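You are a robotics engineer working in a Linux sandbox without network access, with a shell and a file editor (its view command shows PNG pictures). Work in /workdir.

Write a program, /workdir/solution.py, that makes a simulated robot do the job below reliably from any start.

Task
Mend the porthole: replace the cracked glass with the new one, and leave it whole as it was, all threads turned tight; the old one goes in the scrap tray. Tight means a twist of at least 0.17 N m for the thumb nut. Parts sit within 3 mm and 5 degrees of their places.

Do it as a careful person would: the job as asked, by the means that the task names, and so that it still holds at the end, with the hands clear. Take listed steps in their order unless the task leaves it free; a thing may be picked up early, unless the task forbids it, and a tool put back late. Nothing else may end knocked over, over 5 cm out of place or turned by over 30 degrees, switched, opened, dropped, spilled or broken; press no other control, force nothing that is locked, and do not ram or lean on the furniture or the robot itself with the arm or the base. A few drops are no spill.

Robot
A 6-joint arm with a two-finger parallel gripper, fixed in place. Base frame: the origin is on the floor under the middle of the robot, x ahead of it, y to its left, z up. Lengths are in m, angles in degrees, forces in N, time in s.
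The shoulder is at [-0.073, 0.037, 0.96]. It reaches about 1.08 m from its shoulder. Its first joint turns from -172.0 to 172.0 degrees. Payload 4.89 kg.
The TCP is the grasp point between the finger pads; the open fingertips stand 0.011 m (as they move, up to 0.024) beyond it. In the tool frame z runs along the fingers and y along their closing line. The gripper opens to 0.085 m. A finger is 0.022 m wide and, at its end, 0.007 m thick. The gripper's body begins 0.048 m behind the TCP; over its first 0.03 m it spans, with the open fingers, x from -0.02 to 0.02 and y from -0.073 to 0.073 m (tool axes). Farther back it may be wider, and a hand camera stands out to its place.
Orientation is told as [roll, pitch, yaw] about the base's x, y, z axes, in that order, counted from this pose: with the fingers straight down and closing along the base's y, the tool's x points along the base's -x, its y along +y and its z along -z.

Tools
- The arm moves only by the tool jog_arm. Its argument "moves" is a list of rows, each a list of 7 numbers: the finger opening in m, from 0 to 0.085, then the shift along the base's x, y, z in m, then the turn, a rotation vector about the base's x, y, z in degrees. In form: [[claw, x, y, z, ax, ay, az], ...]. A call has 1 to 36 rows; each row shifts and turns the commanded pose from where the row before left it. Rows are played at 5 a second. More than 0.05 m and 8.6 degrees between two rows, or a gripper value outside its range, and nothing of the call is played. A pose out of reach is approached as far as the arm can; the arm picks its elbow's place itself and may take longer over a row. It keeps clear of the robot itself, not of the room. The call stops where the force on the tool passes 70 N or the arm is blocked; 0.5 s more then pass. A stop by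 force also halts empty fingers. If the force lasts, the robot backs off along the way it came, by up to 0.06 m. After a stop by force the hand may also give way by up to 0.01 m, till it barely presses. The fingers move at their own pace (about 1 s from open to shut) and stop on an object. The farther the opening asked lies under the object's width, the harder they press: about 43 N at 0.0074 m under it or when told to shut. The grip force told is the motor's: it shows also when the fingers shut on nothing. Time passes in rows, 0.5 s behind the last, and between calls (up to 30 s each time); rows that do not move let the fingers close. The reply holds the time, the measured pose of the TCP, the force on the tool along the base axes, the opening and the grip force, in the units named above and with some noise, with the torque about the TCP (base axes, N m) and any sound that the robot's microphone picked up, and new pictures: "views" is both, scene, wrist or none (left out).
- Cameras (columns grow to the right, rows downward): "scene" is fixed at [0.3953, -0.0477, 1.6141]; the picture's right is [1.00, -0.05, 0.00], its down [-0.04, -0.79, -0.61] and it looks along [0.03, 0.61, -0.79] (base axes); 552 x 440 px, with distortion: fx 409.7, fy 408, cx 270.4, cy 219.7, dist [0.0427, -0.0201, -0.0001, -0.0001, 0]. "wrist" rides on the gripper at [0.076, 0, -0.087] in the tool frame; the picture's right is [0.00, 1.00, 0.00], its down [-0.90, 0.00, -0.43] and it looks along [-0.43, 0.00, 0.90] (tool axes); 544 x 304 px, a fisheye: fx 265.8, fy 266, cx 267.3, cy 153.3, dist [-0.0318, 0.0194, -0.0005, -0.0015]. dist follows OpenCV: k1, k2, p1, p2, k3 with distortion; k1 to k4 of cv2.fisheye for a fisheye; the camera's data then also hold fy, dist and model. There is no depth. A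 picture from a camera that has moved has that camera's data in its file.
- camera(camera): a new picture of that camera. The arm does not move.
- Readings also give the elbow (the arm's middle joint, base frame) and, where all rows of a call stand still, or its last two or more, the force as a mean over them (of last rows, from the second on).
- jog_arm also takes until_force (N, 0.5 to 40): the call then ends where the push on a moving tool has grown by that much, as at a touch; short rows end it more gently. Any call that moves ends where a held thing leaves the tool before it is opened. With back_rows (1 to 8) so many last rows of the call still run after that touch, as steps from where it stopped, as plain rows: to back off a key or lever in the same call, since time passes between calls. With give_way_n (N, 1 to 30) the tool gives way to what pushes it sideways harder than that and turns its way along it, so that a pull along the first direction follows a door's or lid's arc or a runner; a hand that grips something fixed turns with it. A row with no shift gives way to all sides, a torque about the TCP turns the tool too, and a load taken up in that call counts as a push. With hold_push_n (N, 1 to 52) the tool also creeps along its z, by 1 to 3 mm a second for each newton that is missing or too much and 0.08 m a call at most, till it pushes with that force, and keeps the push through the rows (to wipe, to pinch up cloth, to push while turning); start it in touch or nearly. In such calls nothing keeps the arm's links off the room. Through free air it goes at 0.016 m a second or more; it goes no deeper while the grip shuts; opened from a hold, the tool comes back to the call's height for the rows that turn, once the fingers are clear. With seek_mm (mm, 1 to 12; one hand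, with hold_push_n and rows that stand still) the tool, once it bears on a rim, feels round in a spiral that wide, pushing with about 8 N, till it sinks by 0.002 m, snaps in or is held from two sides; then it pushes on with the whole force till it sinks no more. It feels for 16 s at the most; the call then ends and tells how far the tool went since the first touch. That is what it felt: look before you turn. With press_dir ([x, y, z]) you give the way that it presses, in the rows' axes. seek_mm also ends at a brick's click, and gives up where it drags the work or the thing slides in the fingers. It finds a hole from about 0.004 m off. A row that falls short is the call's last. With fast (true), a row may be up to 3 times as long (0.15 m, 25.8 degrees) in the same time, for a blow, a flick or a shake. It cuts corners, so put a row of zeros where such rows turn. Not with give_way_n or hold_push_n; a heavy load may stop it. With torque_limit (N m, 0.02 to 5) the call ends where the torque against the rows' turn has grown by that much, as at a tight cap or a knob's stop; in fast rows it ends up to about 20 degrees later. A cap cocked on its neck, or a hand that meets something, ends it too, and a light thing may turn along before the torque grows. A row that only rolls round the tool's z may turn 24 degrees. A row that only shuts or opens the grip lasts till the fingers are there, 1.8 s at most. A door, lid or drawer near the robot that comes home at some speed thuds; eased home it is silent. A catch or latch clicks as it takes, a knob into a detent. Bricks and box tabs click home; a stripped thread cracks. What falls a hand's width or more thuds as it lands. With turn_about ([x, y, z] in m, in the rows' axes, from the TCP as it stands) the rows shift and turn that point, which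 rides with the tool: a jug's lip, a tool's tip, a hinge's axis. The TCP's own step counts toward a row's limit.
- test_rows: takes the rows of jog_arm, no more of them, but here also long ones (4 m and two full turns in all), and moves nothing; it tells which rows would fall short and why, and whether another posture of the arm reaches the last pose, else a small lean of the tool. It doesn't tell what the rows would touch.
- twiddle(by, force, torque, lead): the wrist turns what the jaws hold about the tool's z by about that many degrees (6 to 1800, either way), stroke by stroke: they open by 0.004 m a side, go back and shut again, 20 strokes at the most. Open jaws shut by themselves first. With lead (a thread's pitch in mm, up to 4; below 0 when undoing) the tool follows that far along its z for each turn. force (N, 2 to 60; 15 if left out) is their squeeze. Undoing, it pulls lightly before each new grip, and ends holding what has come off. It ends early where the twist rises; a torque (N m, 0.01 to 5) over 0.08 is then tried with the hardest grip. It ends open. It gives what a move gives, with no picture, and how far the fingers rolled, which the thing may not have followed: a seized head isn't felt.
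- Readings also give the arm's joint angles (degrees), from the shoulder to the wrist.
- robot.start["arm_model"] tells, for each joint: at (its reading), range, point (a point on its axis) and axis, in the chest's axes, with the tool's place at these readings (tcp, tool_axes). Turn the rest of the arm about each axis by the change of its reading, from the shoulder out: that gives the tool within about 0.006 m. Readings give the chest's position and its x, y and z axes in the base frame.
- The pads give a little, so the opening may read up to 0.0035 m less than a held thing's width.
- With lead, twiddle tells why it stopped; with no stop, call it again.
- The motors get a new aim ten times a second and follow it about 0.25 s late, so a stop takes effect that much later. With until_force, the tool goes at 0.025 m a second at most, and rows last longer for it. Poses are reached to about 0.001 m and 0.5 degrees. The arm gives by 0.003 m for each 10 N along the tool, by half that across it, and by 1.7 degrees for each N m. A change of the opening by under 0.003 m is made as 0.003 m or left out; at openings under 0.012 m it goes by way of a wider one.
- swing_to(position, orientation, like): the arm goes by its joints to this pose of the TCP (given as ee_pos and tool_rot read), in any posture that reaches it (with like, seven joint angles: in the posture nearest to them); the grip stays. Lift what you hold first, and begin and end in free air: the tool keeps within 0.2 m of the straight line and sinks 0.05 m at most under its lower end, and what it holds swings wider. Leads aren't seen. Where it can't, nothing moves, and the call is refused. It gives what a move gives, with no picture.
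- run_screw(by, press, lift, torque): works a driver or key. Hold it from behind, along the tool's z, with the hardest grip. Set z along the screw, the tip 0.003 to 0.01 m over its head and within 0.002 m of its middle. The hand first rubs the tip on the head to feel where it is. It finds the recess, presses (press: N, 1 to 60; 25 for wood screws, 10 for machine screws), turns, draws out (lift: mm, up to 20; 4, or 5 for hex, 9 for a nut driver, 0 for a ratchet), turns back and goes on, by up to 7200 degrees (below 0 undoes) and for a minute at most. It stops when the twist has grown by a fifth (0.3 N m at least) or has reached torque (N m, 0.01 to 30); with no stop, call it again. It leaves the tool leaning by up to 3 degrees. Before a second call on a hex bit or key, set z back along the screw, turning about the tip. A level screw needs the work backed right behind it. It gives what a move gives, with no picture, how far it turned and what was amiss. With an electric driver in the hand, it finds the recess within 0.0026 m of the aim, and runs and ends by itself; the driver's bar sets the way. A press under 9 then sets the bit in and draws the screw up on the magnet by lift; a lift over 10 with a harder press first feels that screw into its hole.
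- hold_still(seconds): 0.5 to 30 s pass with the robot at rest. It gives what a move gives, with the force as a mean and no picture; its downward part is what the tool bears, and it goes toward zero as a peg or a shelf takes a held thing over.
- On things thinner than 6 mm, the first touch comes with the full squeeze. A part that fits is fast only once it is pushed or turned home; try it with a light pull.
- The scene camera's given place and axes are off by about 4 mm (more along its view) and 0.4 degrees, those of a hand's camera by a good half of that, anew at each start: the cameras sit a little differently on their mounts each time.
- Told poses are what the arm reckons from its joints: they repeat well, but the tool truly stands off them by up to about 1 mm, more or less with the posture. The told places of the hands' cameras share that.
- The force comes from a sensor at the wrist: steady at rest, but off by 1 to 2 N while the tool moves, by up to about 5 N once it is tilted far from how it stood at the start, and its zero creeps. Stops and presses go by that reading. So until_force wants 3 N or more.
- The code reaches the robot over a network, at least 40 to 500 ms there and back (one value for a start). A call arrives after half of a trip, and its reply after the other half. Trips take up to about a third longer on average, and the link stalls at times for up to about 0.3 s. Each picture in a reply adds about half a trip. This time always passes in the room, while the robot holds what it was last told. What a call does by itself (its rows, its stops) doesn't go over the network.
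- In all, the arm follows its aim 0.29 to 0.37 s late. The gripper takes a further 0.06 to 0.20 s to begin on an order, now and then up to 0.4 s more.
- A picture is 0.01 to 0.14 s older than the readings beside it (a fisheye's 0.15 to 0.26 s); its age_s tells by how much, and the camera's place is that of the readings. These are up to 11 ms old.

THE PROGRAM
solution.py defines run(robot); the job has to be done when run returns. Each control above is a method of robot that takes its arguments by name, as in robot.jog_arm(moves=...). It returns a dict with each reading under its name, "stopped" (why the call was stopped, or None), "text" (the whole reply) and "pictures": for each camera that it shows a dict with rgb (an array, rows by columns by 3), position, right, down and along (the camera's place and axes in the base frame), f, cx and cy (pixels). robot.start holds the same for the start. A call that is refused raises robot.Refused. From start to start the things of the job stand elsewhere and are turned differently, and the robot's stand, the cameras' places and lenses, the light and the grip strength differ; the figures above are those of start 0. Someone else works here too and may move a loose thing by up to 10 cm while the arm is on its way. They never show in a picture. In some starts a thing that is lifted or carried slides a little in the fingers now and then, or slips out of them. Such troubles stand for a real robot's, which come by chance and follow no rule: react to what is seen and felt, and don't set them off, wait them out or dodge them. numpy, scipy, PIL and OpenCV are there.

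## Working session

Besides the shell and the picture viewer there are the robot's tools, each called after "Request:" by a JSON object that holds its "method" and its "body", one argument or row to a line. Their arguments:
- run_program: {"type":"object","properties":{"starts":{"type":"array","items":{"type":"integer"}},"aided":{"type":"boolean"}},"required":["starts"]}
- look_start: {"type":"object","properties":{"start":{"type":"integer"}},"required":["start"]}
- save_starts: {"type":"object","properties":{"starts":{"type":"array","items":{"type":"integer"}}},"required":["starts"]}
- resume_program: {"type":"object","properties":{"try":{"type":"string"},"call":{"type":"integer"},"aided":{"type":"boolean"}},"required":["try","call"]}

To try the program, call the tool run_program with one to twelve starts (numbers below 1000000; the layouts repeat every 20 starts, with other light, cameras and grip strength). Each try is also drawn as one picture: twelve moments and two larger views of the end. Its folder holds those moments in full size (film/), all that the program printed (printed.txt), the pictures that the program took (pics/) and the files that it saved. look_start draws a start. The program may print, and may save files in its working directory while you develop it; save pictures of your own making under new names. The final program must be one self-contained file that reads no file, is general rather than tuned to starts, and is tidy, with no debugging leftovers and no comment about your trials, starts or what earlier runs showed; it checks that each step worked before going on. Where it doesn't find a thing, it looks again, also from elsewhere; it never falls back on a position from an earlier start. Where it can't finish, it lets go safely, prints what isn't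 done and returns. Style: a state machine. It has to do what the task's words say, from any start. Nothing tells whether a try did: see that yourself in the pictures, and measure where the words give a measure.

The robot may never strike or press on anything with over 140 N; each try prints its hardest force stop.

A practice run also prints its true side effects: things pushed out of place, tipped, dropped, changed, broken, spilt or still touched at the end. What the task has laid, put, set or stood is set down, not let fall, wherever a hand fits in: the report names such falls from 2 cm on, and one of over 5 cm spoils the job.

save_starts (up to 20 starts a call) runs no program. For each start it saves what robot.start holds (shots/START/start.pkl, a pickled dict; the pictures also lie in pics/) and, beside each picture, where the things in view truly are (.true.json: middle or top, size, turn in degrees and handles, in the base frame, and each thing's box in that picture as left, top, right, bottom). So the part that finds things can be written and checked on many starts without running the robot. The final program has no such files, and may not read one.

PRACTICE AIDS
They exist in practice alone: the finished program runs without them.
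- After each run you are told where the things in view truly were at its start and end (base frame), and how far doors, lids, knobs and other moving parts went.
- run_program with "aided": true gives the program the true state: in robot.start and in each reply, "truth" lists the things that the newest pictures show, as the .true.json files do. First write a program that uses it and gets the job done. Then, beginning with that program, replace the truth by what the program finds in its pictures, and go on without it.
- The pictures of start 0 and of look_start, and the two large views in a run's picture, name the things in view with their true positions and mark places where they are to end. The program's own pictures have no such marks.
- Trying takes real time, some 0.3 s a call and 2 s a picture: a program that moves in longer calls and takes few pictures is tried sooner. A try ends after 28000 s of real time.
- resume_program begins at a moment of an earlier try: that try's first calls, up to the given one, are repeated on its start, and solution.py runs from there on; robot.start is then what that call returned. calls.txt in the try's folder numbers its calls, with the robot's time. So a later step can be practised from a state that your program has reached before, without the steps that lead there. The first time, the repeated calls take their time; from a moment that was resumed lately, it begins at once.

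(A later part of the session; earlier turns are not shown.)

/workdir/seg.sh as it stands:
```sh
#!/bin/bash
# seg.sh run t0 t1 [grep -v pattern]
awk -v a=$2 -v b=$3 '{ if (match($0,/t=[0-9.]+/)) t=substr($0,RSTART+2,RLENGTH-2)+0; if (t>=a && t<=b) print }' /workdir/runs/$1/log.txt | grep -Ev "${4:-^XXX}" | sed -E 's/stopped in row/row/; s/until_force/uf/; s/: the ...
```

```bash
cd /workdir; wc -l x_*.py hooks.py; cat hooks.py; cat x_lib.py; cat x_t.py; cat t2.py; cat sh.sh; ls runs | sed 's/_start.*//' | uniq -c | tr '\n' ' '
```

```text
   81 x_a.py
    3 x_b.py
    4 x_d1.py
   26 x_drop.py
   27 x_exp.py
   72 x_exp2.py
   79 x_exp3.py
   98 x_exp4.py
   91 x_exp5.py
  109 x_exp6.py
   79 x_exp7.py
  102 x_exp8.py
    1 x_find.py
   15 x_lib.py
   45 x_nutloop.py
   68 x_run.py
   38 x_t.py
   98 hooks.py
 1036 total


# ---- development hooks (never part of the final program) ----
import pickle as _pk, builtins as _b, traceback as _tb, time as _t, sys as _sys
_LOG = open("log.txt", "w", buffering=1)
_NOTES = []
_ST = {"n": 0, "calls": 0, "truth": [], "t": 0, "seen": {}, "stop": None, "resume": None}
def _log(*a): _b.print(*a, file=_LOG)
def print(*a):
    _log("## t=%.0f" % _ST["t"], *a)
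    _NOTES.append("%.0f " % _ST["t"] + " ".join(map(str, a))[:60])
def _f(T): return "[%.1f %.1f %.1f y%.1f t%.1f]" % (*(1000 * T[:3, 3]), yaw_of(T), tilt_of(T)) if T is not None else "None"
def _nuts():
    b = _ST["job"].bench
    if _ST["job"].pending is None or _ST["job"].pending.__name__ not in ("tighten_nuts", "retighten_nuts", "test_nuts"): return
    ts = [min([t for t in _ST["truth"] if t["name"] == "thumb nut"], key=lambda t: np.linalg.norm(np.array(t["centre"]) - n.where[:3, 3])) for n in b.nuts]
    _log("NUTS", ["%d z%.0f" % (t["yaw"], 1000 * t["centre"][2]) for t in ts], [round(1000 * t["centre"][2]) for t in _ST["truth"] if t["name"] in ("porthole guard", "porthole gasket")], [round(360 * x) for x in _ST["job"].spanner.turns_out.values()])
_ST["nuts"] = _nuts
_CENTRES = np.array([[0.502, 0.466], [0.531, 0.366], [0.573, 0.47], [0.708, 0.563], [0.678, 0.577], [0.473, 0.475], [0.567, 0.465], [0.481, 0.461], [0.722, 0.415], [0.623, 0.471], [0.708, 0.461], [0.533, 0.475], [0.641, 0.427], [0.465, 0.461], [0.626, 0.568], [0.637, 0.472], [0.592, 0.374], [0.616, 0.567], [0.681, 0.416], [0.511, 0.456]])
def _layout(): return int(np.linalg.norm(_CENTRES - _ST["job"].bench.frame.where[:2, 3], axis=1).argmin())
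class _Robot:
    def __init__(s, r): s.r = r; s.start = r.start; s.Refused = r.Refused; s.note(r.start)
    def note(s, o):
        for t in o.get("truth") or []:
            if t["name"] == "thumb nut" or "centre" not in t: continue
            old = _ST["seen"].get(t["name"]); _ST["seen"][t["name"]] = np.array(t["centre"])
            if old is not None and np.linalg.norm(old - t["centre"]) > 0.008 and t["name"] not in ("porthole guard", "porthole bezel", "porthole gasket", "cracked glass") and "plug" not in t["name"]: _log("JUMP", t["name"], old, t["centre"])
    def __getattr__(s, name):
        def call(**kw):
            o = getattr(s.r, name)(**kw); _ST["calls"] += 1
            if "ee_pos" in o:
                _ST["t"] = o["time"]; _ST.setdefault("tz", []).append(round(100 * o["wrist_torque"][2]))
                g = " ".join("%s=%s" % (k, v) for k, v in kw.items() if k not in ("moves", "views"))
                _log("  c%d t=%.1f n=%d %s" % (_ST["calls"], o["time"], len(kw.get("moves", [])), g), o["ee_pos"], o["tool_rot"], "F", o["ft_force"], "Tz", o["wrist_torque"][2], "w", o["width"], o["grip_force"], "q7", o["joint angles"][6], (o["stopped"] or "")[:50], *[l for l in o["text"].split("\n") if "sound" in l or "heard" in l])
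            if o.get("pictures"):
                if o.get("truth"): _ST["truth"] = o["truth"]; s.note(o); _ST["nuts"]()
                o["mount"] = _ST["job"].arm.mount
                _pk.dump(o, open("%03d.pkl" % _ST["n"], "wb")); _log("  pic", _ST["n"]); _ST["n"] += 1
            return o
        return call
_NAMES = {"cracked glass": "cracked glass", "new glass": "glass", "gasket": "porthole gasket", "bezel": "porthole bezel", "guard": "porthole guard", "frame": "porthole frame", "scrap tray": "scrap tray", "board": "porthole parts board"}
def _true(thing, T):
    c = [t for t in _ST["truth"] if t["name"] == _NAMES.get(thing.name, "thumb nut")]
    if not c or T is None: return ""
    def mid(t): return np.array(t["centre"]) - (polar(0.01175, t["yaw"] + 90) if thing.name in ("bezel", "guard") else 0)
    t = min(c, key=lambda t: np.linalg.norm(mid(t) - T[:3, 3]))
    return "err %s tilt %s" % (np.round(1000 * (apply(T, (0, 0, t["size"][2] / 2)) - mid(t)), 1).tolist(), t["tilt"])
def _wrap(cls, name, after):
    f = getattr(cls, name)
    def g(self, *a, **k):
        r = f(self, *a, **k); _log(name.upper(), after(self, r, *a)); return r
    g.__name__ = name; setattr(cls, name, g)
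_wrap(Bench, "spot", lambda s, r, th, v, c, rad: "%s r=%.2f %s %.2f %s" % (th.name, rad, _f(r[0]), r[1], _true(th, r[0])))
_wrap(Bench, "candidates", lambda s, r, p, v, c, rad: "%s r=%.2f " % (p.name, rad) + " ".join("%s %.2f" % (_f(w), a) for w, a in r[:3]))
_wrap(Bench, "locate", lambda s, r, p: "%s %s %s" % (p.name, _f(p.where), _true(p, p.where)))
_wrap(Bench, "calibrate", lambda s, r: "%s %s %s" % (np.round(s.arm.mount[:3, 3] * 1000, 1), _f(s.frame.where), _true(s.frame, s.frame.where)))
_wrap(Bench, "survey", lambda s, r: _pk.dump((s.spots[0, 0], s.bare, s.unknown), open("map%d.pk" % s.surveys, "wb")))
_wrap(Handler, "lower", lambda s, r, g, b: "%s %.1f" % (s.held.name, 1000 * r))
_wrap(Handler, "choose", lambda s, r, *a: _f(r))
def _sight(self, view, f=Handler.sight_grip):
    a = self.grip; f(self, view)
    _log("SIGHT_GRIP", self.held.name, _f(a), _true(self.held, view.hand @ a), "->", _f(self.grip), _true(self.held, view.hand @ self.grip))
Handler.sight_grip = _sight
_wrap(Handler, "drag", lambda s, r, p: p.name)
_wrap(Bench, "changes", lambda s, r: "")
def _strain(self, nut, angle, limit, f=Spanner.strain):
    _ST["tz"] = []; r = f(self, nut, angle, limit)
    _log("STRAIN", nut.name, angle, "idle %.2f most %.2f:" % (self.idle, r), *_ST["tz"]); return r
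Spanner.strain = _strain
TIME_LIMIT = 2100
def _snapshot(job, name):
    b = job.bench; things = [b.frame, b.tray, b.board, *b.parts]
    return dict(state=name, where=[t.where for t in things], parts=[(p.fitted, p.seat, p.holder is b.tray) for p in b.parts], mount=job.arm.mount, aim=job.arm.aim, opening=job.arm.opening,
                maps=(b.spots, b.bare, b.unknown, b.surveys), turns=[job.spanner.turns_out[n] for n in b.nuts], left=len(job.to_remove))
def _restore(job, d):
    b = job.bench
    for t, w in zip([b.frame, b.tray, b.board, *b.parts], d["where"]): t.where = w
    for p, (f, s, h) in zip(b.parts, d["parts"]): p.fitted, p.seat, p.holder = f, s, b.tray if h else b.frame
    job.arm.mount, job.arm.aim, job.arm.opening = d["mount"], d["aim"], d["opening"]
    b.spots, b.bare, b.unknown, b.surveys = d["maps"]
    for n, t in zip(b.nuts, d["turns"]): job.spanner.turns_out[n] = t
    job.to_remove = job.to_remove[3 - d["left"]:]
    return getattr(job, d["state"])
def _state(name):
    f = getattr(Job, name)
    def g(self):
        _log("== STATE", name, "t=%.0f call %d" % (_ST["t"], _ST["calls"]))
        if name != "recover" and _ST["calls"]: _pk.dump(_snapshot(self, name), open("state%d.pk" % _ST["calls"], "wb"))
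        if name == _ST["stop"]: return None
        return f(self)
    g.__name__ = name; setattr(Job, name, g)
for _n in [n for n in vars(Job) if n.startswith(("find_", "remove_", "scrap_", "fit_", "tighten_", "retighten_", "test_", "recover"))]: _state(_n)
def run(robot):
    if _ST["resume"]: robot.start["pictures"] = _pk.load(open(_ST["resume"].rsplit("/", 1)[0] + "/001.pkl", "rb"))["pictures"]
    job = _ST["job"] = Job(_Robot(robot))
    try: job.run(_restore(job, _pk.load(open(_ST["resume"], "rb"))) if _ST["resume"] else job.find_porthole)
    except Exception: _log(_tb.format_exc()); _NOTES.append(_tb.format_exc()[-400:])
    _b.print("cpu %.0f" % _t.process_time(), len(_NOTES), "notes;", _NOTES[-1])
def _nuts(job, tag):
    job.arm.opening = WIDE
    job.bench.check(job.bench.frame)
    out = []
    for n in job.bench.nuts:
        t = min([t for t in _ST["truth"] if t["name"] == "thumb nut"], key=lambda t: np.linalg.norm(np.array(t["centre"]) - n.where[:3, 3]))
        out.append("%d z%.0f" % (t["yaw"], 1000 * t["centre"][2]))
    _log("NUTS", tag, out, [(t["name"][9:], t["centre"][2], t["tilt"]) for t in _ST["truth"] if t["name"] in ("porthole guard", "porthole gasket", "porthole bezel")])
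def _prof(job, nut, total, step, wrist, limit=9):
    sp, arm = job.spanner, job.arm
    sp.go_to(nut, wrist); arm.set_fingers(nut.squeeze); out = []
    for _ in range(int(abs(total / step))):
        sp.stroke(nut, np.sign(total) * step); tz = arm.reading["wrist_torque"][2]; out.append("%d" % round(100 * tz))
        if abs(tz) > limit: break
    _log("PROF", nut.name, total, " ".join(out))

_CNT = {}; _Y = {}
def _stroke(self, nut, angle, *a, f=Spanner.stroke, **k):
    w = self.arm.wrist; r = f(self, nut, angle, *a, **k); _CNT[nut] = _CNT.get(nut, 0) + self.arm.wrist - w; return r
Spanner.stroke = _stroke
def _cat(self, nut, f=Spanner.catches): _CNT[nut] = 0; return f(self, nut)
Spanner.catches = _cat
def _count(job, tag):
    job.arm.opening = WIDE
    for _ in range(2):
        job.bench.check(job.bench.frame)
        ts = [min([t for t in _ST["truth"] if t["name"] == "thumb nut"], key=lambda t: np.linalg.norm(np.array(t["centre"]) - n.where[:3, 3])) for n in job.bench.nuts]
        if len({id(t) for t in ts}) == 3: break
    fy = [t for t in _ST["truth"] if t["name"] == "porthole frame"][0]["yaw"]
    for n, t in zip(job.bench.nuts, ts):
        y = t["yaw"] - fy; c = _CNT[n] - 2160
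        if n in _Y: c += wrap(_Y[n][0] - y - (c - _Y[n][1]))
        _Y[n] = (y, c); _CNT[n] = c + 2160
    _log("PROF COUNT", tag, [round(_CNT[n] - 2160) for n in job.bench.nuts], [round(1000 * t["centre"][2]) for t in ts], [(t["yaw"] - fy, t["tilt"]) for t in _ST["truth"] if t["name"] == "porthole guard"], "t=%.0f" % _ST["t"])

def _tn(self, f=Job.tighten_nuts):
    r = f(self); _count(self, "stalled"); return r
_tn.__name__ = "tighten_nuts"; Job.tighten_nuts = _tn
def _tr(self, f=Job.retighten_nuts):
    r = f(self); _count(self, "again"); return r
_tr.__name__ = "retighten_nuts"; Job.retighten_nuts = _tr
def _te(self, f=Job.test_nuts):
    r = f(self)
    if r is None:
        _count(self, "DONE")
        if _ST["t"] < _AGAIN:
            for n in self.bench.nuts: self.spanner.loosen(n, 40)
            for n in self.bench.nuts:
                self.spanner.go_to(n, 150); self.spanner.stroke(n, float(np.clip(_CNT[n] - 2160 + 110 + 30 * RANDOM.random(), 10, 300))); self.spanner.let_go(); self.spanner.turns_out[n] = SHORT
            return self.tighten_nuts
    return r
_te.__name__ = "test_nuts"; Job.test_nuts = _te
_AGAIN = 1450; TIME_LIMIT = 1900
import re,sys
def squeeze(vals):
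    out=[];flat=0
    for v in vals:
        if abs(v)<=5: flat+=1
        else:
            if flat: out.append('(%d)'%flat); flat=0
            out.append(str(v))
    if flat: out.append('(%d)'%flat)
    return ' '.join(out)
for s in sys.argv[2:]:
    print('==',s); n=0
    for l in open('runs/%s/log.txt'%s):
        if not l.startswith('PROF'): continue
        m=re.match(r'PROF (\w+) nut from (\S+) to (\S+): (.*) Fz',l)
        if m: t='%s %s..%s: %s'%('ABC'[['first','second','third'].index(m[1])],m[2],m[3],squeeze(list(map(int,m[4].split()))))
        elif l.startswith('PROF NUTS'): t='   '+re.sub(r"[\[\]',]",'',l[10:].split('] [')[0])
        else: t=l[5:100].strip()
        print(t[:200]); n+=1
        if n>=int(sys.argv[1]): break
#!/bin/bash
# sh.sh run t0 t1 [grep -v pattern]  (compact)
/workdir/seg.sh $1 $2 $3 "${4:-pic|SPOT|CANDID|w 0.08|SURVEY}" | sed -E 's/uf=([0-9]+)[.0-9]*/uf\1/; s/ q7.* row/ row/; s/ q7.*//; s/Tz [-0-9.]+ //; s/, /,/g' | cut -c1-150
      1 002       1 003       2 004       4 005       1 006       3 007      10 008       1 009       1 010       1 011       2 012       1 013       1 014       8 015       1 016       5 017      12 018       6 019      10 020       8 021      10 022      12 023      12 024       1 025       1 026      12 027      12 028      12 029 
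```

```bash
cd /workdir; for f in x_exp3.py x_exp4.py x_exp5.py x_exp6.py x_exp7.py x_exp8.py; do echo "## $f"; cat $f; done
```

```text
## x_exp3.py

def _show(job, tag):
    job.arm.opening = WIDE
    job.bench.check(job.bench.frame)
    out = []
    for n in job.bench.nuts:
        if not n.fitted: out.append("-"); continue
        t = min([t for t in _ST["truth"] if t["name"] == "thumb nut"], key=lambda t: np.linalg.norm(np.array(t["centre"]) - n.where[:3, 3]))
        out.append("%d z%.0f" % (t["yaw"], 1000 * t["centre"][2]))
    _log("PROF NUTS", tag, out, [(t["name"][9:], t["centre"], t["tilt"]) for t in _ST["truth"] if t["name"] in ("porthole guard", "porthole gasket", "porthole bezel")])
_CNT = {}
def _stroke(self, nut, angle, *a, f=Spanner.stroke, **k):
    w = self.arm.wrist; r = f(self, nut, angle, *a, **k); _CNT[nut] = _CNT.get(nut, 0) + self.arm.wrist - w; return r
Spanner.stroke = _stroke
def _prof(job, nut, total, step, limit=0.4, go=True):
    sp, arm = job.spanner, job.arm
    if go: sp.go_to(nut, -160 if total < 0 else 160)
    out = []; c = _CNT.get(nut, 0)
    for _ in range(int(abs(total / step))):
        sp.stroke(nut, np.sign(total) * step); tz = arm.reading["wrist_torque"][2] - sp.idle; out.append("%d" % round(100 * tz))
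        if abs(tz) > limit: break
    _log("PROF", nut.name, "from %.0f to %.0f:" % (c, _CNT[nut]), " ".join(out), "Fz", arm.reading["ft_force"][2]); return abs(tz) > limit
def _thread(job, nut):
    arm, bench, handler, spanner = job.arm, job.bench, job.handler, job.spanner
    bench.look_at(nut); handler.take(nut)
    start = raised(nut.seat, THREAD * PITCH)
    h = handler.insert(start, 0.0018, arm.heading(apply(bench.frame.where, start[:3, 3])) + 155)
    spanner.turns_out[nut] = THREAD; _CNT[nut] = 0
    _log("PROF catches", nut.name, "%.1f" % (1000 * h), spanner.catches(nut))
    handler.held, nut.fitted = None, True
    spanner.run_down(nut); spanner.let_go(); bench.check(bench.frame)
def _seat(job, nut, more=1):
    for _ in range(more):
        hit = _prof(job, nut, -320, 5 if more == 1 else 10)
        if hit: _prof(job, nut, 20, 5, go=False); _prof(job, nut, -40, 5, go=False)
        job.spanner.let_go(); _show(job, "seat")
        if hit: break
    job.spanner.turns_out[nut] = 0.0
def _aside(job, *parts):
    for part in parts:
        if part is job.bench.guard: job.bench.survey()
        while not job.put_aside(part): pass
def _refit(job, part):
    job.bench.look_at(part); job.fit(part, 0.003)
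def _E1(job):
    nut = job.bench.nuts[0]; _show(job, "start")
    for _ in range(3): _aside(job, nut); _thread(job, nut); _seat(job, nut)
def _all(job):
    for nut in job.bench.nuts: _thread(job, nut); _seat(job, nut)
def _E2(job): _show(job, "start"); _aside(job, *job.bench.nuts); _all(job)
def _E3(job):
    b = job.bench; _show(job, "start"); _aside(job, *b.nuts, b.guard)
    _thread(job, b.nuts[0]); _seat(job, b.nuts[0], 7)
def _E4(job):
    b = job.bench; _show(job, "start"); _aside(job, *b.nuts, b.guard); _refit(job, b.guard); _all(job)
def _E6(job):
    b = job.bench; _show(job, "start"); _aside(job, *b.nuts, b.guard, b.bezel); b.gasket.fitted = False
    _refit(job, b.bezel); _refit(job, b.guard); _all(job)
def _E5(job):
    arm, sp = job.arm, job.spanner
    _show(job, "down")
    for r in range(2):
        for nut in job.bench.nuts:
            sp.go_to(nut, -100)
            arm.reading = o = arm.robot.twiddle(by=500, force=20, torque=0.3, lead=1); arm.aim = arm.hand
            _log("PROF twiddle", o["text"].replace("\n", " | ")[:700]); sp.turns_out[nut] = 0.0; sp.let_go()
        _show(job, "twiddled")
    for nut in job.bench.nuts: _prof(job, nut, 30, 5); sp.let_go()
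_EARLY = {0: _E1, 1: _E2, 2: _E3, 3: _E4, 6: _E6}
def _rn(self, f=Job.remove_nuts):
    return _EARLY[_layout()](self) if _layout() in _EARLY else f(self)
_rn.__name__ = "remove_nuts"; Job.remove_nuts = _rn
def _tn(self): _E5(self)
_tn.__name__ = "tighten_nuts"; Job.tighten_nuts = _tn
def _fg(self): return self.find_tray
_fg.__name__ = "find_new_glass"
def _fg2(self, f=Job.find_new_glass): return self.find_tray if _layout() in _EARLY else f(self)
_fg2.__name__ = "find_new_glass"; Job.find_new_glass = _fg2
TIME_LIMIT = 1400
## x_exp4.py

def _show(job, tag):
    job.arm.opening = WIDE
    job.bench.check(job.bench.frame)
    out = []
    for n in job.bench.nuts:
        if not n.fitted: out.append("-"); continue
        t = min([t for t in _ST["truth"] if t["name"] == "thumb nut"], key=lambda t: np.linalg.norm(np.array(t["centre"]) - n.where[:3, 3]))
        out.append("%d z%.0f" % (t["yaw"], 1000 * t["centre"][2]))
    _log("PROF NUTS", tag, out, [(t["name"][9:], t["centre"], t["tilt"]) for t in _ST["truth"] if t["name"] in ("porthole guard", "porthole gasket", "porthole bezel")])
_CNT = {}
def _stroke(self, nut, angle, *a, f=Spanner.stroke, **k):
    w = self.arm.wrist; r = f(self, nut, angle, *a, **k); _CNT[nut] = _CNT.get(nut, 0) + self.arm.wrist - w; return r
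Spanner.stroke = _stroke
def _prof(job, nut, total, step, limit=0.4, go=True):
    sp, arm = job.spanner, job.arm
    if go: sp.go_to(nut, -160 if total < 0 else 160)
    out = []; c = _CNT.get(nut, 0)
    for _ in range(int(abs(total / step))):
        sp.stroke(nut, np.sign(total) * step); tz = arm.reading["wrist_torque"][2] - sp.idle; out.append("%d" % round(100 * tz))
        if abs(tz) > limit: break
    _log("PROF", nut.name, "from %.0f to %.0f:" % (c, _CNT[nut]), " ".join(out), "Fz", arm.reading["ft_force"][2]); return abs(tz) > limit
def _thread(job, nut):
    arm, bench, handler, spanner = job.arm, job.bench, job.handler, job.spanner
    bench.look_at(nut); handler.take(nut)
    start = raised(nut.seat, THREAD * PITCH)
    h = handler.insert(start, 0.0018, arm.heading(apply(bench.frame.where, start[:3, 3])) + 155)
    spanner.turns_out[nut] = THREAD; _CNT[nut] = 0
    _log("PROF catches", nut.name, "%.1f" % (1000 * h), spanner.catches(nut))
    handler.held, nut.fitted = None, True
    spanner.run_down(nut); spanner.let_go(); bench.check(bench.frame)
def _seat(job, nut, more=1):
    for _ in range(more):
        hit = _prof(job, nut, -320, 5 if more == 1 else 10)
        if hit: _prof(job, nut, 20, 5, go=False); _prof(job, nut, -40, 5, go=False)
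        job.spanner.let_go(); _show(job, "seat")
        if hit: break
    job.spanner.turns_out[nut] = 0.0
def _aside(job, *parts):
    for part in parts:
        if part is job.bench.guard: job.bench.survey()
        while not job.put_aside(part): pass
def _refit(job, part):
    job.bench.look_at(part); job.fit(part, 0.003)

def _touch(job, local, tag, press=0):
    arm, b = job.arm, job.bench
    hand = pose(apply(b.frame.where, local) + finger_reach(0) * UP, yaw_of(b.frame.where))
    arm.opening = 0.0
    arm.move(*b.travel(raised(hand, 0.004)))
    f0 = arm.robot.hold_still(seconds=1)["ft_force"][2]; out = []
    for force in (3, 4) + ((press,) if press else ()):
        arm.feel(raised(arm.aim, -0.009 - 0.0004 * force), force, 0.0007 if force < 9 else 0.002)
        arm.reading = o = arm.robot.hold_still(seconds=1)
        out.append("%.1f@%.1f" % (1000 * (o["ee_pos"][2] - hand[2, 3]), o["ft_force"][2] - f0))
    arm.move(raised(hand, 0.02))
    _log("PROF touch", tag, *out)
    if press: _touch(job, local, tag + " after press")
_MODE = {0: "old", 1: "new", 2: "press", 3: "yaw", 6: "oldturned", 12: "new", 9: "press", 10: "yaw", 11: "old", 13: "new"}
def _after(name, fn, once=True):
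    f = getattr(Job, name)
    def g(self):
        r = f(self)
        if r is None or r.__name__ != name: r = fn(self) or r
        return r
    g.__name__ = name; setattr(Job, name, g)
def _P(): return 35 if _MODE[_layout()] == "press" else 0
KNOB, GLASS, RING = (0, 0, 0.076), (0, 0, 0.044), (0, 0, 0.056)
_after("find_tray", lambda j: _touch(j, KNOB, "knob tight"))
_after("remove_nuts", lambda j: _touch(j, KNOB, "knob loose"))
def _ring(j, tag, press=0): _touch(j, (-0.024, 0, 0.056), tag, press)
_after("remove_guard", lambda j: _ring(j, "bezel before"))
def _old(j):
    _touch(j, GLASS, "glass before"); b = j.bench
    if _MODE[_layout()].startswith("old"):
        while not j.put_aside(b.old_glass): pass
        b.new_glass, b.old_glass = b.old_glass, b.new_glass
        return j.fit_new_glass
_after("remove_bezel", _old)
def _fng(self):
    b, h = self.bench, self.handler; glass = b.new_glass; mode = _MODE[_layout()]
    b.look_at(glass)
    t = min([t for t in _ST["truth"] if "glass" in t["name"]], key=lambda t: np.linalg.norm(np.array(t["centre"]) - glass.where[:3, 3]))
    h.take(glass); yaw = yaw_of(b.frame.where)
    if mode in ("yaw", "old", "oldturned"):
        yaw += wrap(yaw_of(self.arm.aim) + (yaw - 90) - t["yaw"] - yaw, 180) + (20 if mode == "oldturned" else 0)
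    h.insert(glass.seat, 0.0022, yaw); h.release(); b.confirm_seat(glass)
    _log("PROF glass", mode, [(t["name"], t["centre"], t["yaw"]) for t in _ST["truth"] if "glass" in t["name"] or "frame" in t["name"]])
    _touch(self, GLASS, "glass after", _P())
    return self.fit_bezel
_fng.__name__ = "fit_new_glass"; Job.fit_new_glass = _fng
_after("fit_bezel", lambda j: _ring(j, "bezel after"))
def _guard(j):
    _touch(j, KNOB, "knob after", _P())
    for nut in j.bench.nuts: _thread(j, nut); _seat(j, nut)
    _touch(j, KNOB, "knob end"); _ST["stop"] = "fit_nuts"
_after("fit_guard", _guard)
TIME_LIMIT = 1500
## x_exp5.py

def _show(job, tag):
    job.arm.opening = WIDE
    job.bench.check(job.bench.frame)
    out = []
    for n in job.bench.nuts:
        if not n.fitted: out.append("-"); continue
        t = min([t for t in _ST["truth"] if t["name"] == "thumb nut"], key=lambda t: np.linalg.norm(np.array(t["centre"]) - n.where[:3, 3]))
        out.append("%d z%.0f" % (t["yaw"], 1000 * t["centre"][2]))
    _log("PROF NUTS", tag, out, [(t["name"][9:], t["centre"], t["tilt"]) for t in _ST["truth"] if t["name"] in ("porthole guard", "porthole gasket", "porthole bezel")])
_CNT = {}
def _stroke(self, nut, angle, *a, f=Spanner.stroke, **k):
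    w = self.arm.wrist; r = f(self, nut, angle, *a, **k); _CNT[nut] = _CNT.get(nut, 0) + self.arm.wrist - w; return r
Spanner.stroke = _stroke
def _prof(job, nut, total, step, limit=0.4, go=True):
    sp, arm = job.spanner, job.arm
    if go: sp.go_to(nut, -160 if total < 0 else 160)
    out = []; c = _CNT.get(nut, 0)
    for _ in range(int(abs(total / step))):
        sp.stroke(nut, np.sign(total) * step); tz = arm.reading["wrist_torque"][2] - sp.idle; out.append("%d" % round(100 * tz))
        if abs(tz) > limit: break
    _log("PROF", nut.name, "from %.0f to %.0f:" % (c, _CNT[nut]), " ".join(out), "Fz", arm.reading["ft_force"][2]); return abs(tz) > limit
def _thread(job, nut):
    arm, bench, handler, spanner = job.arm, job.bench, job.handler, job.spanner
    bench.look_at(nut); handler.take(nut)
    start = raised(nut.seat, THREAD * PITCH)
    h = handler.insert(start, 0.0018, arm.heading(apply(bench.frame.where, start[:3, 3])) + 155)
    spanner.turns_out[nut] = THREAD; _CNT[nut] = 0
    _log("PROF catches", nut.name, "%.1f" % (1000 * h), spanner.catches(nut))
    handler.held, nut.fitted = None, True
    spanner.run_down(nut); spanner.let_go(); bench.check(bench.frame)
def _seat(job, nut, more=1):
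    for _ in range(more):
        hit = _prof(job, nut, -320, 5 if more == 1 else 10)
        if hit: _prof(job, nut, 20, 5, go=False); _prof(job, nut, -40, 5, go=False)
        job.spanner.let_go(); _show(job, "seat")
        if hit: break
    job.spanner.turns_out[nut] = 0.0
def _aside(job, *parts):
    for part in parts:
        if part is job.bench.guard: job.bench.survey()
        while not job.put_aside(part): pass
def _refit(job, part):
    job.bench.look_at(part); job.fit(part, 0.003)

_MODE = {0: "noglass", 1: "noguard", 2: "alone", 6: "even", 9: "parked", 11: "glassonly", 12: "twiddle", 13: "alone", 10: "twiddle"}
def _after(name, fn):
    f = getattr(Job, name)
    def g(self):
        r = f(self)
        if r is None or r.__name__ != name: r = fn(self) or r
        return r
    g.__name__ = name; setattr(Job, name, g)
def _deep(job, nut, strokes, step=10):
    for _ in range(strokes):
        job.spanner.turns_out[nut] = 0.0
        nut.seat = pose(nut.seat[:3, 3] * (1, 1, 0) + (0, 0, 0.06 - max(0, _CNT[nut] - 2160) / 360000))
        _prof(job, nut, -320, step, limit=9); hit = max(_ST["tz"][-20:]) > 30
        if hit: _prof(job, nut, 30, 5, go=False, limit=9); _prof(job, nut, -45, 5, go=False, limit=9)
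        job.spanner.let_go(); _show(job, "seat")
        if hit and max(_ST["tz"][-5:]) > 25: break
def _tw(job, nut, by):
    arm, sp = job.arm, job.spanner
    sp.go_to(nut, -100)
    arm.reading = o = arm.robot.twiddle(by=by, force=20, torque=0.3, lead=1); arm.aim = arm.hand
    _log("PROF twiddle", nut.name, o["ee_pos"][2], o["text"].split("chest axes")[1].replace("\n", " | ")[50:]); sp.turns_out[nut] = 0.0; sp.let_go(); _show(job, "tw")
def fit_nuts(job):
    mode, nuts = _MODE[_layout()], job.bench.nuts
    if mode == "even":
        for nut in nuts:
            if not nut.fitted: _thread(job, nut)
        for total in (-100, -20, -20, -20, -20, -30, -30, -30, -45, -45):
            for nut in nuts: _prof(job, nut, total, 5, limit=9); job.spanner.let_go()
            _show(job, "round")
    elif mode == "twiddle":
        for nut in nuts:
            if not nut.fitted: _thread(job, nut); _tw(job, nut, 1500)
        for nut in nuts: _tw(job, nut, 500)
        for nut in nuts: _prof(job, nut, 40, 5, limit=9); job.spanner.let_go()
    else:
        _thread(job, nuts[0]); _deep(job, nuts[0], 6)
Job.fit_nuts = fit_nuts
def _old(j):
    if _MODE[_layout()] == "parked":
        while not j.put_aside(j.bench.old_glass): pass
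        return j.fit_nuts
_after("remove_bezel", _old)
_after("scrap_old_glass", lambda j: j.fit_nuts if _MODE[_layout()] == "noglass" else None)
_after("fit_new_glass", lambda j: j.fit_nuts if _MODE[_layout()] == "glassonly" else None)
_after("fit_bezel", lambda j: j.fit_nuts if _MODE[_layout()] == "noguard" else None)
TIME_LIMIT = 1100
## x_exp6.py

def _show(job, tag):
    job.arm.opening = WIDE
    job.bench.check(job.bench.frame)
    out = []
    for n in job.bench.nuts:
        if not n.fitted: out.append("-"); continue
        t = min([t for t in _ST["truth"] if t["name"] == "thumb nut"], key=lambda t: np.linalg.norm(np.array(t["centre"]) - n.where[:3, 3]))
        out.append("%d z%.0f" % (t["yaw"], 1000 * t["centre"][2]))
    _log("PROF NUTS", tag, out, [(t["name"][9:], t["centre"], t["tilt"]) for t in _ST["truth"] if t["name"] in ("porthole guard", "porthole gasket", "porthole bezel")])
_CNT = {}
def _stroke(self, nut, angle, *a, f=Spanner.stroke, **k):
    w = self.arm.wrist; r = f(self, nut, angle, *a, **k); _CNT[nut] = _CNT.get(nut, 0) + self.arm.wrist - w; return r
Spanner.stroke = _stroke
def _prof(job, nut, total, step, limit=0.4, go=True):
    sp, arm = job.spanner, job.arm
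    if go: sp.go_to(nut, -160 if total < 0 else 160)
    out = []; c = _CNT.get(nut, 0)
    for _ in range(int(abs(total / step))):
        sp.stroke(nut, np.sign(total) * step); tz = arm.reading["wrist_torque"][2] - sp.idle; out.append("%d" % round(100 * tz))
        if abs(tz) > limit: break
    _log("PROF", nut.name, "from %.0f to %.0f:" % (c, _CNT[nut]), " ".join(out), "Fz", arm.reading["ft_force"][2]); return abs(tz) > limit
def _thread(job, nut):
    arm, bench, handler, spanner = job.arm, job.bench, job.handler, job.spanner
    bench.look_at(nut); handler.take(nut)
    start = raised(nut.seat, THREAD * PITCH)
    h = handler.insert(start, 0.0018, arm.heading(apply(bench.frame.where, start[:3, 3])) + 155)
    spanner.turns_out[nut] = THREAD; _CNT[nut] = 0
    _log("PROF catches", nut.name, "%.1f" % (1000 * h), spanner.catches(nut))
    handler.held, nut.fitted = None, True
    spanner.run_down(nut); spanner.let_go(); bench.check(bench.frame)

_Y = {}
def _count(job, tag):
    job.arm.opening = WIDE
    for _ in range(2):
        job.bench.check(job.bench.frame)
        ts = [min([t for t in _ST["truth"] if t["name"] == "thumb nut"], key=lambda t: np.linalg.norm(np.array(t["centre"]) - n.where[:3, 3])) for n in job.bench.nuts]
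        if len({id(t) for t in ts}) == 3: break
    fy = [t for t in _ST["truth"] if t["name"] == "porthole frame"][0]["yaw"]
    for n, t in zip(job.bench.nuts, ts):
        y = t["yaw"] - fy
        _Y[n] = (y, _CNT[n] - 2160) if n not in _Y else (y, _Y[n][1] + wrap(_Y[n][0] - y))
    _log("PROF COUNT", tag, [round(_Y[n][1]) for n in job.bench.nuts], "frame", fy, "t=%.0f" % _ST["t"])
def _grip(job, nut, wrist):
    sp, arm = job.spanner, job.arm
    sp.turns_out[nut] = 0.0; sp.go_to(nut, wrist); arm.set_fingers(nut.squeeze)
def _turn(job, nut, angle, step=ROLL_STEP, wrist=None, **k):
    _grip(job, nut, np.sign(angle) * min(160, abs(angle) / 2) + 25 * (RANDOM.random() - 0.5) if wrist is None else wrist)
    job.arm.play(job.arm.roll_rows(angle, step), **k); job.spanner.let_go()
def _level(job):
    for _ in range(8):
        far = [n for n in job.bench.nuts if abs(_Y[n][1] + 35) > 12]
        if not far: break
        for n in sorted(far, key=lambda n: -_Y[n][1]): _turn(job, n, np.clip(_Y[n][1] + 35, -150, 150))
        _count(job, "level")
def _rounds(job, name, fn, rounds):
    for r in range(rounds):
        for n in job.bench.nuts: fn(job, n)
        _count(job, name)
    for n in job.bench.nuts:
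        job.spanner.turns_out[n] = 0.0; job.spanner.go_to(n, 0)
        _prof(job, n, 30, 5, limit=9, go=False); _prof(job, n, -50, 5, limit=9, go=False); job.spanner.let_go()
    _count(job, "tested")
def _normal(job, n): _turn(job, n, -60)
def _slow(job, n): _turn(job, n, -60, 4)
def _fast(job, n):
    try: _turn(job, n, -140, 70, fast=True)
    except job.arm.robot.Refused as e: _log("PROF refused", e); _turn(job, n, -75, 25, fast=True)
def _rock(job, n):
    _grip(job, n, -60); a = job.arm
    a.play((a.roll_rows(-48) + a.still() + a.roll_rows(24) + a.still()) * 3 + a.roll_rows(-48)); job.spanner.let_go()
def _wiggle(job, n):
    _grip(job, n, -40); a = job.arm; rows = []; last = np.zeros(3)
    for i in range(1, 17):
        now = polar(0.0015, 100 * i) * (i < 16); rows.append([a.opening, *np.round(now - last, 4).tolist(), 0, 0, -5]); last = now
    a.play(rows); job.spanner.let_go()
def _push(job, n): _turn(job, n, -70, 12, hold_push_n=8)
def _pull(job, n):
    _grip(job, n, -40); a = job.arm
    a.play([[a.opening, 0, 0, 0.0016, 0, 0, 0]] + a.roll_rows(-70, 12)); job.spanner.let_go()
def _twid(job, n):
    a = job.arm; job.spanner.turns_out[n] = 0.0; job.spanner.go_to(n, -60)
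    a.reading = o = a.robot.twiddle(by=70, force=60, torque=0.6, lead=1); a.aim = a.hand
    _log("PROF twiddle", o["text"].split("chest axes")[1].replace("\n", " | ")[56:]); job.spanner.let_go()
def _relieve(job, n):
    others = [m for m in job.bench.nuts if m is not n]
    for m in others: _turn(job, m, 35)
    _turn(job, n, -60, 12)
    for m in others: _turn(job, m, -60, 12)
def _regrip(job, n):
    a = job.arm; _grip(job, n, -40); rows = []
    for i in range(4):
        rows += a.roll_rows(-22, 11) + a.still() + [[0.03, 0, 0, 0, 0, 0, 0]] + [[n.squeeze, 0, 0, 0, 0, 0, 0]]
    a.play(rows); job.spanner.let_go()
_PLAN = {0: [(_normal, 9), (_fast, 7)], 1: [(_fast, 9), (_rock, 6)], 2: [(_rock, 7), (_wiggle, 7)], 6: [(_wiggle, 8), (_push, 7)], 9: [(_push, 8), (_pull, 7)],
         11: [(_pull, 8), (_twid, 6)], 12: [(_twid, 7), (_normal, 8)], 13: [(_normal, 2), (_relieve, 4)], 10: [(_normal, 2), (_relieve, 4)], 7: [(_regrip, 6), (_slow, 7)]}
def tighten_nuts(job):
    _count(job, "start"); plan = _ST.setdefault("plan", _PLAN[_ST["lay"]])
    while plan:
        fn, rounds = plan.pop(0)
        if fn is not _relieve: _level(job)
        _rounds(job, fn.__name__, fn, rounds)
Job.tighten_nuts = tighten_nuts
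def _ft(self, f=Job.find_tray): _ST.setdefault("lay", _layout()); return f(self)
_ft.__name__ = "find_tray"; Job.find_tray = _ft
def _cat(self, nut, f=Spanner.catches): _CNT[nut] = 0; return f(self, nut)
Spanner.catches = _cat
TIME_LIMIT = 1500
## x_exp7.py

def _show(job, tag):
    job.arm.opening = WIDE
    job.bench.check(job.bench.frame)
    out = []
    for n in job.bench.nuts:
        if not n.fitted: out.append("-"); continue
        t = min([t for t in _ST["truth"] if t["name"] == "thumb nut"], key=lambda t: np.linalg.norm(np.array(t["centre"]) - n.where[:3, 3]))
        out.append("%d z%.0f" % (t["yaw"], 1000 * t["centre"][2]))
    _log("PROF NUTS", tag, out, [(t["name"][9:], t["centre"], t["tilt"]) for t in _ST["truth"] if t["name"] in ("porthole guard", "porthole gasket", "porthole bezel")])
_CNT = {}
def _stroke(self, nut, angle, *a, f=Spanner.stroke, **k):
    w = self.arm.wrist; r = f(self, nut, angle, *a, **k); _CNT[nut] = _CNT.get(nut, 0) + self.arm.wrist - w; return r
Spanner.stroke = _stroke
def _prof(job, nut, total, step, limit=0.4, go=True):
    sp, arm = job.spanner, job.arm
    if go: sp.go_to(nut, -160 if total < 0 else 160)
    out = []; c = _CNT.get(nut, 0)
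    for _ in range(int(abs(total / step))):
        sp.stroke(nut, np.sign(total) * step); tz = arm.reading["wrist_torque"][2] - sp.idle; out.append("%d" % round(100 * tz))
        if abs(tz) > limit: break
    _log("PROF", nut.name, "from %.0f to %.0f:" % (c, _CNT[nut]), " ".join(out), "Fz", arm.reading["ft_force"][2]); return abs(tz) > limit
def _thread(job, nut):
    arm, bench, handler, spanner = job.arm, job.bench, job.handler, job.spanner
    bench.look_at(nut); handler.take(nut)
    start = raised(nut.seat, THREAD * PITCH)
    h = handler.insert(start, 0.0018, arm.heading(apply(bench.frame.where, start[:3, 3])) + 155)
    spanner.turns_out[nut] = THREAD; _CNT[nut] = 0
    _log("PROF catches", nut.name, "%.1f" % (1000 * h), spanner.catches(nut))
    handler.held, nut.fitted = None, True
    spanner.run_down(nut); spanner.let_go(); bench.check(bench.frame)
def _after(name, fn):
    f = getattr(Job, name)
    def g(self):
        r = f(self)
        if r is None or r.__name__ != name: r = fn(self) or r
        return r
    g.__name__ = name; setattr(Job, name, g)
# mode: (glass, guard turn, order, swap)
_MODE = {0: ("new", 0, (1, 2, 0), 0), 1: ("new", 0, (2, 0, 1), 0), 2: ("new", 0, (0, 1, 2), 1), 6: ("new", 120, (0, 1, 2), 0), 9: ("old", 120, (0, 1, 2), 0), 11: ("old", 0, (0, 1, 2), 0),
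         12: ("new", 0, (1, 0, 2), 0), 13: ("new", 0, (2, 1, 0), 1), 10: ("new", 120, (1, 2, 0), 0), 7: ("old", 120, (1, 2, 0), 0), 15: ("new", 0, (0, 2, 1), 0), 19: ("old", 0, (2, 1, 0), 1)}
def _m(): return _MODE[_ST.setdefault("lay", _layout())]
def _old(j):
    b = j.bench
    if _m()[0] == "old":
        while not j.put_aside(b.old_glass): pass
        b.new_glass, b.old_glass = b.old_glass, b.new_glass
        return j.fit_new_glass
_after("remove_bezel", _old)
def _prep(j):
    b = j.bench
    if _ST.get("prep"): return
    _ST["prep"] = 1; _log("PROF MODE", _m())
    b.guard.seat = b.guard.seat @ pose(yaw=_m()[1])
    if _m()[3]: b.nuts[0].seat, b.nuts[1].seat, b.nuts[2].seat = b.nuts[1].seat, b.nuts[2].seat, b.nuts[0].seat
_after("fit_bezel", _prep)
def _ft(self, f=Job.find_tray): _m(); return f(self)
_ft.__name__ = "find_tray"; Job.find_tray = _ft
def _back(job, nut, to):
    sp = job.spanner
    while _CNT[nut] > to + 3:
        sp.go_to(nut, 160); sp.stroke(nut, min(320, _CNT[nut] - to)); sp.let_go()
def fit_nuts(job):
    nuts = [job.bench.nuts[i] for i in _m()[2]]; sp = job.spanner
    done = _ST.setdefault("done", [])
    for nut in nuts:
        if nut in done: continue
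        if not nut.fitted: _thread(job, nut)
        _prof(job, nut, -260, 5, limit=0.22); sp.let_go(); _show(job, "lone")
        sp.turns_out[nut] = 0.0; _back(job, nut, 1700); done.append(nut)
    for nut in nuts:
        sp.go_to(nut, -160); sp.stroke(nut, -320); sp.let_go()
    for total in (-80, -20, -20, -15, -15, -15, -15, -15, -15):
        for nut in nuts: _prof(job, nut, total, 5, limit=9); sp.let_go()
        _show(job, "round")
    for nut in nuts:
        sp.go_to(nut, 0); _prof(job, nut, 40, 5, limit=9, go=False); sp.let_go()
Job.fit_nuts = fit_nuts
TIME_LIMIT = 1500
## x_exp8.py

_CNT = {}; _Y = {}
def _stroke(self, nut, angle, *a, f=Spanner.stroke, **k):
    w = self.arm.wrist; r = f(self, nut, angle, *a, **k); _CNT[nut] = _CNT.get(nut, 0) + self.arm.wrist - w; return r
Spanner.stroke = _stroke
def _cat(self, nut, f=Spanner.catches): _CNT[nut] = 0; return f(self, nut)
Spanner.catches = _cat
def _prof(job, nut, total, step, limit=0.4, go=True):
    sp, arm = job.spanner, job.arm
    if go: sp.go_to(nut, -120 if total < 0 else 120)
    out = []; c = _CNT.get(nut, 0)
    for _ in range(int(round(abs(total / step)))):
        sp.stroke(nut, np.sign(total) * step); tz = arm.reading["wrist_torque"][2] - sp.idle; out.append("%d" % round(100 * tz))
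        if abs(tz) > limit: break
    _log("PROF", nut.name[:-4], "%.0f..%.0f:" % (c - 2160, _CNT[nut] - 2160), " ".join(out)); return abs(tz) > limit
def _count(job, tag):
    job.arm.opening = WIDE
    for _ in range(2):
        job.bench.check(job.bench.frame)
        ts = [min([t for t in _ST["truth"] if t["name"] == "thumb nut"], key=lambda t: np.linalg.norm(np.array(t["centre"]) - n.where[:3, 3])) for n in job.bench.nuts]
        if len({id(t) for t in ts}) == 3: break
    fy = [t for t in _ST["truth"] if t["name"] == "porthole frame"][0]["yaw"]
    for n, t in zip(job.bench.nuts, ts):
        y = t["yaw"] - fy; c = _CNT[n] - 2160
        if n in _Y: c += wrap(_Y[n][0] - y - (c - _Y[n][1]))
        _Y[n] = (y, c); _CNT[n] = c + 2160
    _log("PROF COUNT", tag, [round(_CNT[n] - 2160) for n in job.bench.nuts], [round(1000 * t["centre"][2]) for t in ts], [(t["yaw"] - fy, t["tilt"]) for t in _ST["truth"] if t["name"] == "porthole guard"], "t=%.0f" % _ST["t"])
def _edge(job, move, read, level, most=14):
    arm = job.arm; zero = _ST["zero"]; out = []
    for _ in range(most):
        arm.play([[arm.opening, *move]]); r = arm.reading
        v = read(np.r_[r["ft_force"], r["wrist_torque"]] - zero); out.append(round(float(v), 2))
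        if v > level: break
    return out
def _shift(job, mode):
    arm, b = job.arm, job.bench; g = b.guard; fy = yaw_of(b.frame.where)
    arm.opening = g.opening; hand = g.where @ pose(g.grip)
    arm.move(*b.travel(raised(hand, 0.028))); arm.move(hand, step=0.01); arm.play(arm.still(2))
    _ST["zero"] = np.r_[arm.reading["ft_force"], arm.reading["wrist_torque"]]
    arm.set_fingers(g.squeeze)
    def lin(angle):
        d = polar(1, fy + angle); out = _edge(job, [*np.round(0.0003 * d, 4), 0, 0, 0], lambda w: -w[:3] @ d, 2.5)
        return arm.aim[:3, 3].copy(), (arm.hand[:3, 3] - hand[:3, 3]) @ d, out
    def rot(s):
        out = _edge(job, [0, 0, 0, 0, 0, 0.4 * s], lambda w: -s * w[5], 0.09)
        return yaw_of(arm.aim), wrap(yaw_of(arm.hand) - yaw_of(hand)), out
    def centre(angle):
        a, c = lin(angle), lin(angle + 180)
        mid = (a[0] + c[0]) / 2 + polar((c[2][-1] - a[2][-1]) / 2 * 0.00015, fy + angle)
        arm.play([[arm.opening, *np.round(mid - arm.aim[:3, 3], 4), 0, 0, 0]])
        _log("PROF PLAY", angle, "%.1f %.1f" % (1000 * a[1], -1000 * c[1]), a[2], c[2])
    def centre_yaw():
        a, c = rot(1), rot(-1); arm.play([[arm.opening, 0, 0, 0, 0, 0, float(wrap(a[0] - c[0]) / 2)]])
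        _log("PROF PLAY yaw %.1f %.1f" % (a[1], c[1]), a[2], c[2])
    if mode in ("centre", "left", "right"):
        centre(0); centre(90); centre_yaw()
        if mode == "centre": centre(0)
        else: _log("PROF ROT", rot(1 if mode == "left" else -1)[1:])
    else: _log("PROF PUSH", lin(mode)[1:])
    arm.set_fingers(g.opening); arm.move(raised(arm.aim, 0.028))
def _to(job, nut, count):
    sp = job.spanner; d = _CNT[nut] - 2160 - count
    if abs(d) > 3: sp.stroke(nut, float(np.clip(d, -300, 300)))
def _trial(job, mode, order):
    _log("PROF TRIAL", mode)
    if mode != "asis": _shift(job, mode)
    for i in order:
        nut = job.bench.nuts[i]
        _prof(job, nut, -(30 - (_CNT[nut] - 2160)), 8, limit=0.19); _to(job, nut, -170); job.spanner.let_go()
    _count(job, str(mode))
_MODE = {0: "new", 1: "new", 2: "old", 6: "new", 9: "old", 11: "new", 12: "new", 13: "old", 10: "new", 7: "old", 15: "new", 19: "new"}
def _m(): return _MODE.get(_ST.setdefault("lay", _layout()), "new")
def _after(name, fn):
    f = getattr(Job, name)
    def g(self):
        r = f(self)
        if r is None or r.__name__ != name: r = fn(self) or r
        return r
    g.__name__ = name; setattr(Job, name, g)
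def _old(j):
    b = j.bench
    if _m() == "old":
        while not j.put_aside(b.old_glass): pass
        b.new_glass, b.old_glass = b.old_glass, b.new_glass
        return j.fit_new_glass
_after("remove_bezel", _old)
def _ft(self, f=Job.find_tray): _m(); return f(self)
_ft.__name__ = "find_tray"; Job.find_tray = _ft
SHORT = 170 / 360
def tighten_nuts(job):
    _log("PROF MODE", _m()); _count(job, "start")
    plan = _ST.setdefault("plan", [("centre", (0, 1, 2)), (0, (0, 1, 2)), (180, (0, 1, 2)), ("left", (1, 2)), ("right", (2, 1))])
    while plan: _trial(job, *plan.pop(0))
    _shift(job, "centre"); nuts = job.bench.nuts[::-1]
    for nut in nuts: _prof(job, nut, -(-30 - (_CNT[nut] - 2160)), 10, limit=0.19); job.spanner.let_go()
    for total in (-15,) * 6:
        for nut in nuts: _prof(job, nut, total, 5, limit=9); job.spanner.let_go()
        _count(job, "round")
    for nut in nuts:
        _prof(job, nut, 45, 5, limit=9); job.spanner.let_go()
Job.tighten_nuts = tighten_nuts
TIME_LIMIT = 1300
```

```bash
cd /workdir; for d in runs/023*; do r=$(basename $d); echo "== $r $(grep 'PROF MODE' $d/log.txt | cut -c10-)"; python3 t2.py 40 $r | grep -E '^[ABC] ' | head -3 | cut -c1-120; done
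```

```text
== 023_start340  ('new', 0, (1, 2, 0), 0)
B 2030..2035: 28
C 2030..2039: 18 29
== 023_start341  ('new', 0, (2, 0, 1), 0)
C 2031..2291: (52)
A 2031..2090: (7) 14 14 7 9 26
B 2028..2047: (1) 19 20 35
== 023_start342  ('new', 0, (0, 1, 2), 1)
A 2031..2291: (52)
B 2031..2291: (52)
C 2030..2290: (18) 6 7 (2) 6 (4) 6 (13) 6 (10)
== 023_start346 
== 023_start347  ('old', 120, (1, 2, 0), 0)
B 2030..2259: (42) 20 9 9 31
C 2030..2164: (23) 9 12 18 24
A 2030..2160: (22) 8 14 17 22
== 023_start349  ('old', 120, (0, 1, 2), 0)
A 2030..2159: (21) 7 11 16 20 23
== 023_start350  ('new', 120, (1, 2, 0), 0)
B 2030..2040: 13 28
C 2031..2290: (52)
A 2030..2290: (52)
== 023_start351  ('old', 0, (0, 1, 2), 0)
A 2031..2155: (21) 10 14 19 25
B 2030..2155: (20) 6 11 17 20 26
C 2030..2290: (52)
== 023_start352  ('new', 0, (1, 0, 2), 0)
B 2030..2290: (43) 6 (7) 7
A 2030..2290: (52)
C 2030..2290: (52)
== 023_start353  ('new', 0, (2, 1, 0), 1)
C 2030..2290: (19) 6 (4) 6 (3) 6 (2) 6 (1) 6 (1) 6 (4) 6 (3) 6 (5) 7 6
B 2030..2049: (1) 11 20 27
A 2030..2290: (52)
== 023_start355  ('new', 0, (0, 2, 1), 0)
A 2030..2290: (52)
C 2030..2290: (52)
B 2030..2290: (52)
== 023_start359  ('old', 0, (2, 1, 0), 1)
C 2030..2214: 18 9 (33) 19 41
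B 2030..2160: (21) 9 13 18 22 27
A 2030..2160: (21) 11 (1) 14 19 22
```

```bash
cd /workdir; ls runs/029_start428 | grep -v pkl | grep -v state | head -20; cat runs/029_start428/printed.txt | head; ls runs/029_start428/film | head -20
```

```text
calls.txt
film
film.png
log.txt
map1.pk
map2.pk
pics
printed.txt
solution.py
cpu 80 15 notes; 2850 Done: the porthole has its new glass and is tight; the old g
00_0s.png
01_51s.png
02_155s.png
03_260s.png
04_412s.png
05_639s.png
06_979s.png
07_1211s.png
08_1493s.png
09_1836s.png
10_2502s.png
11_2855s.png
```

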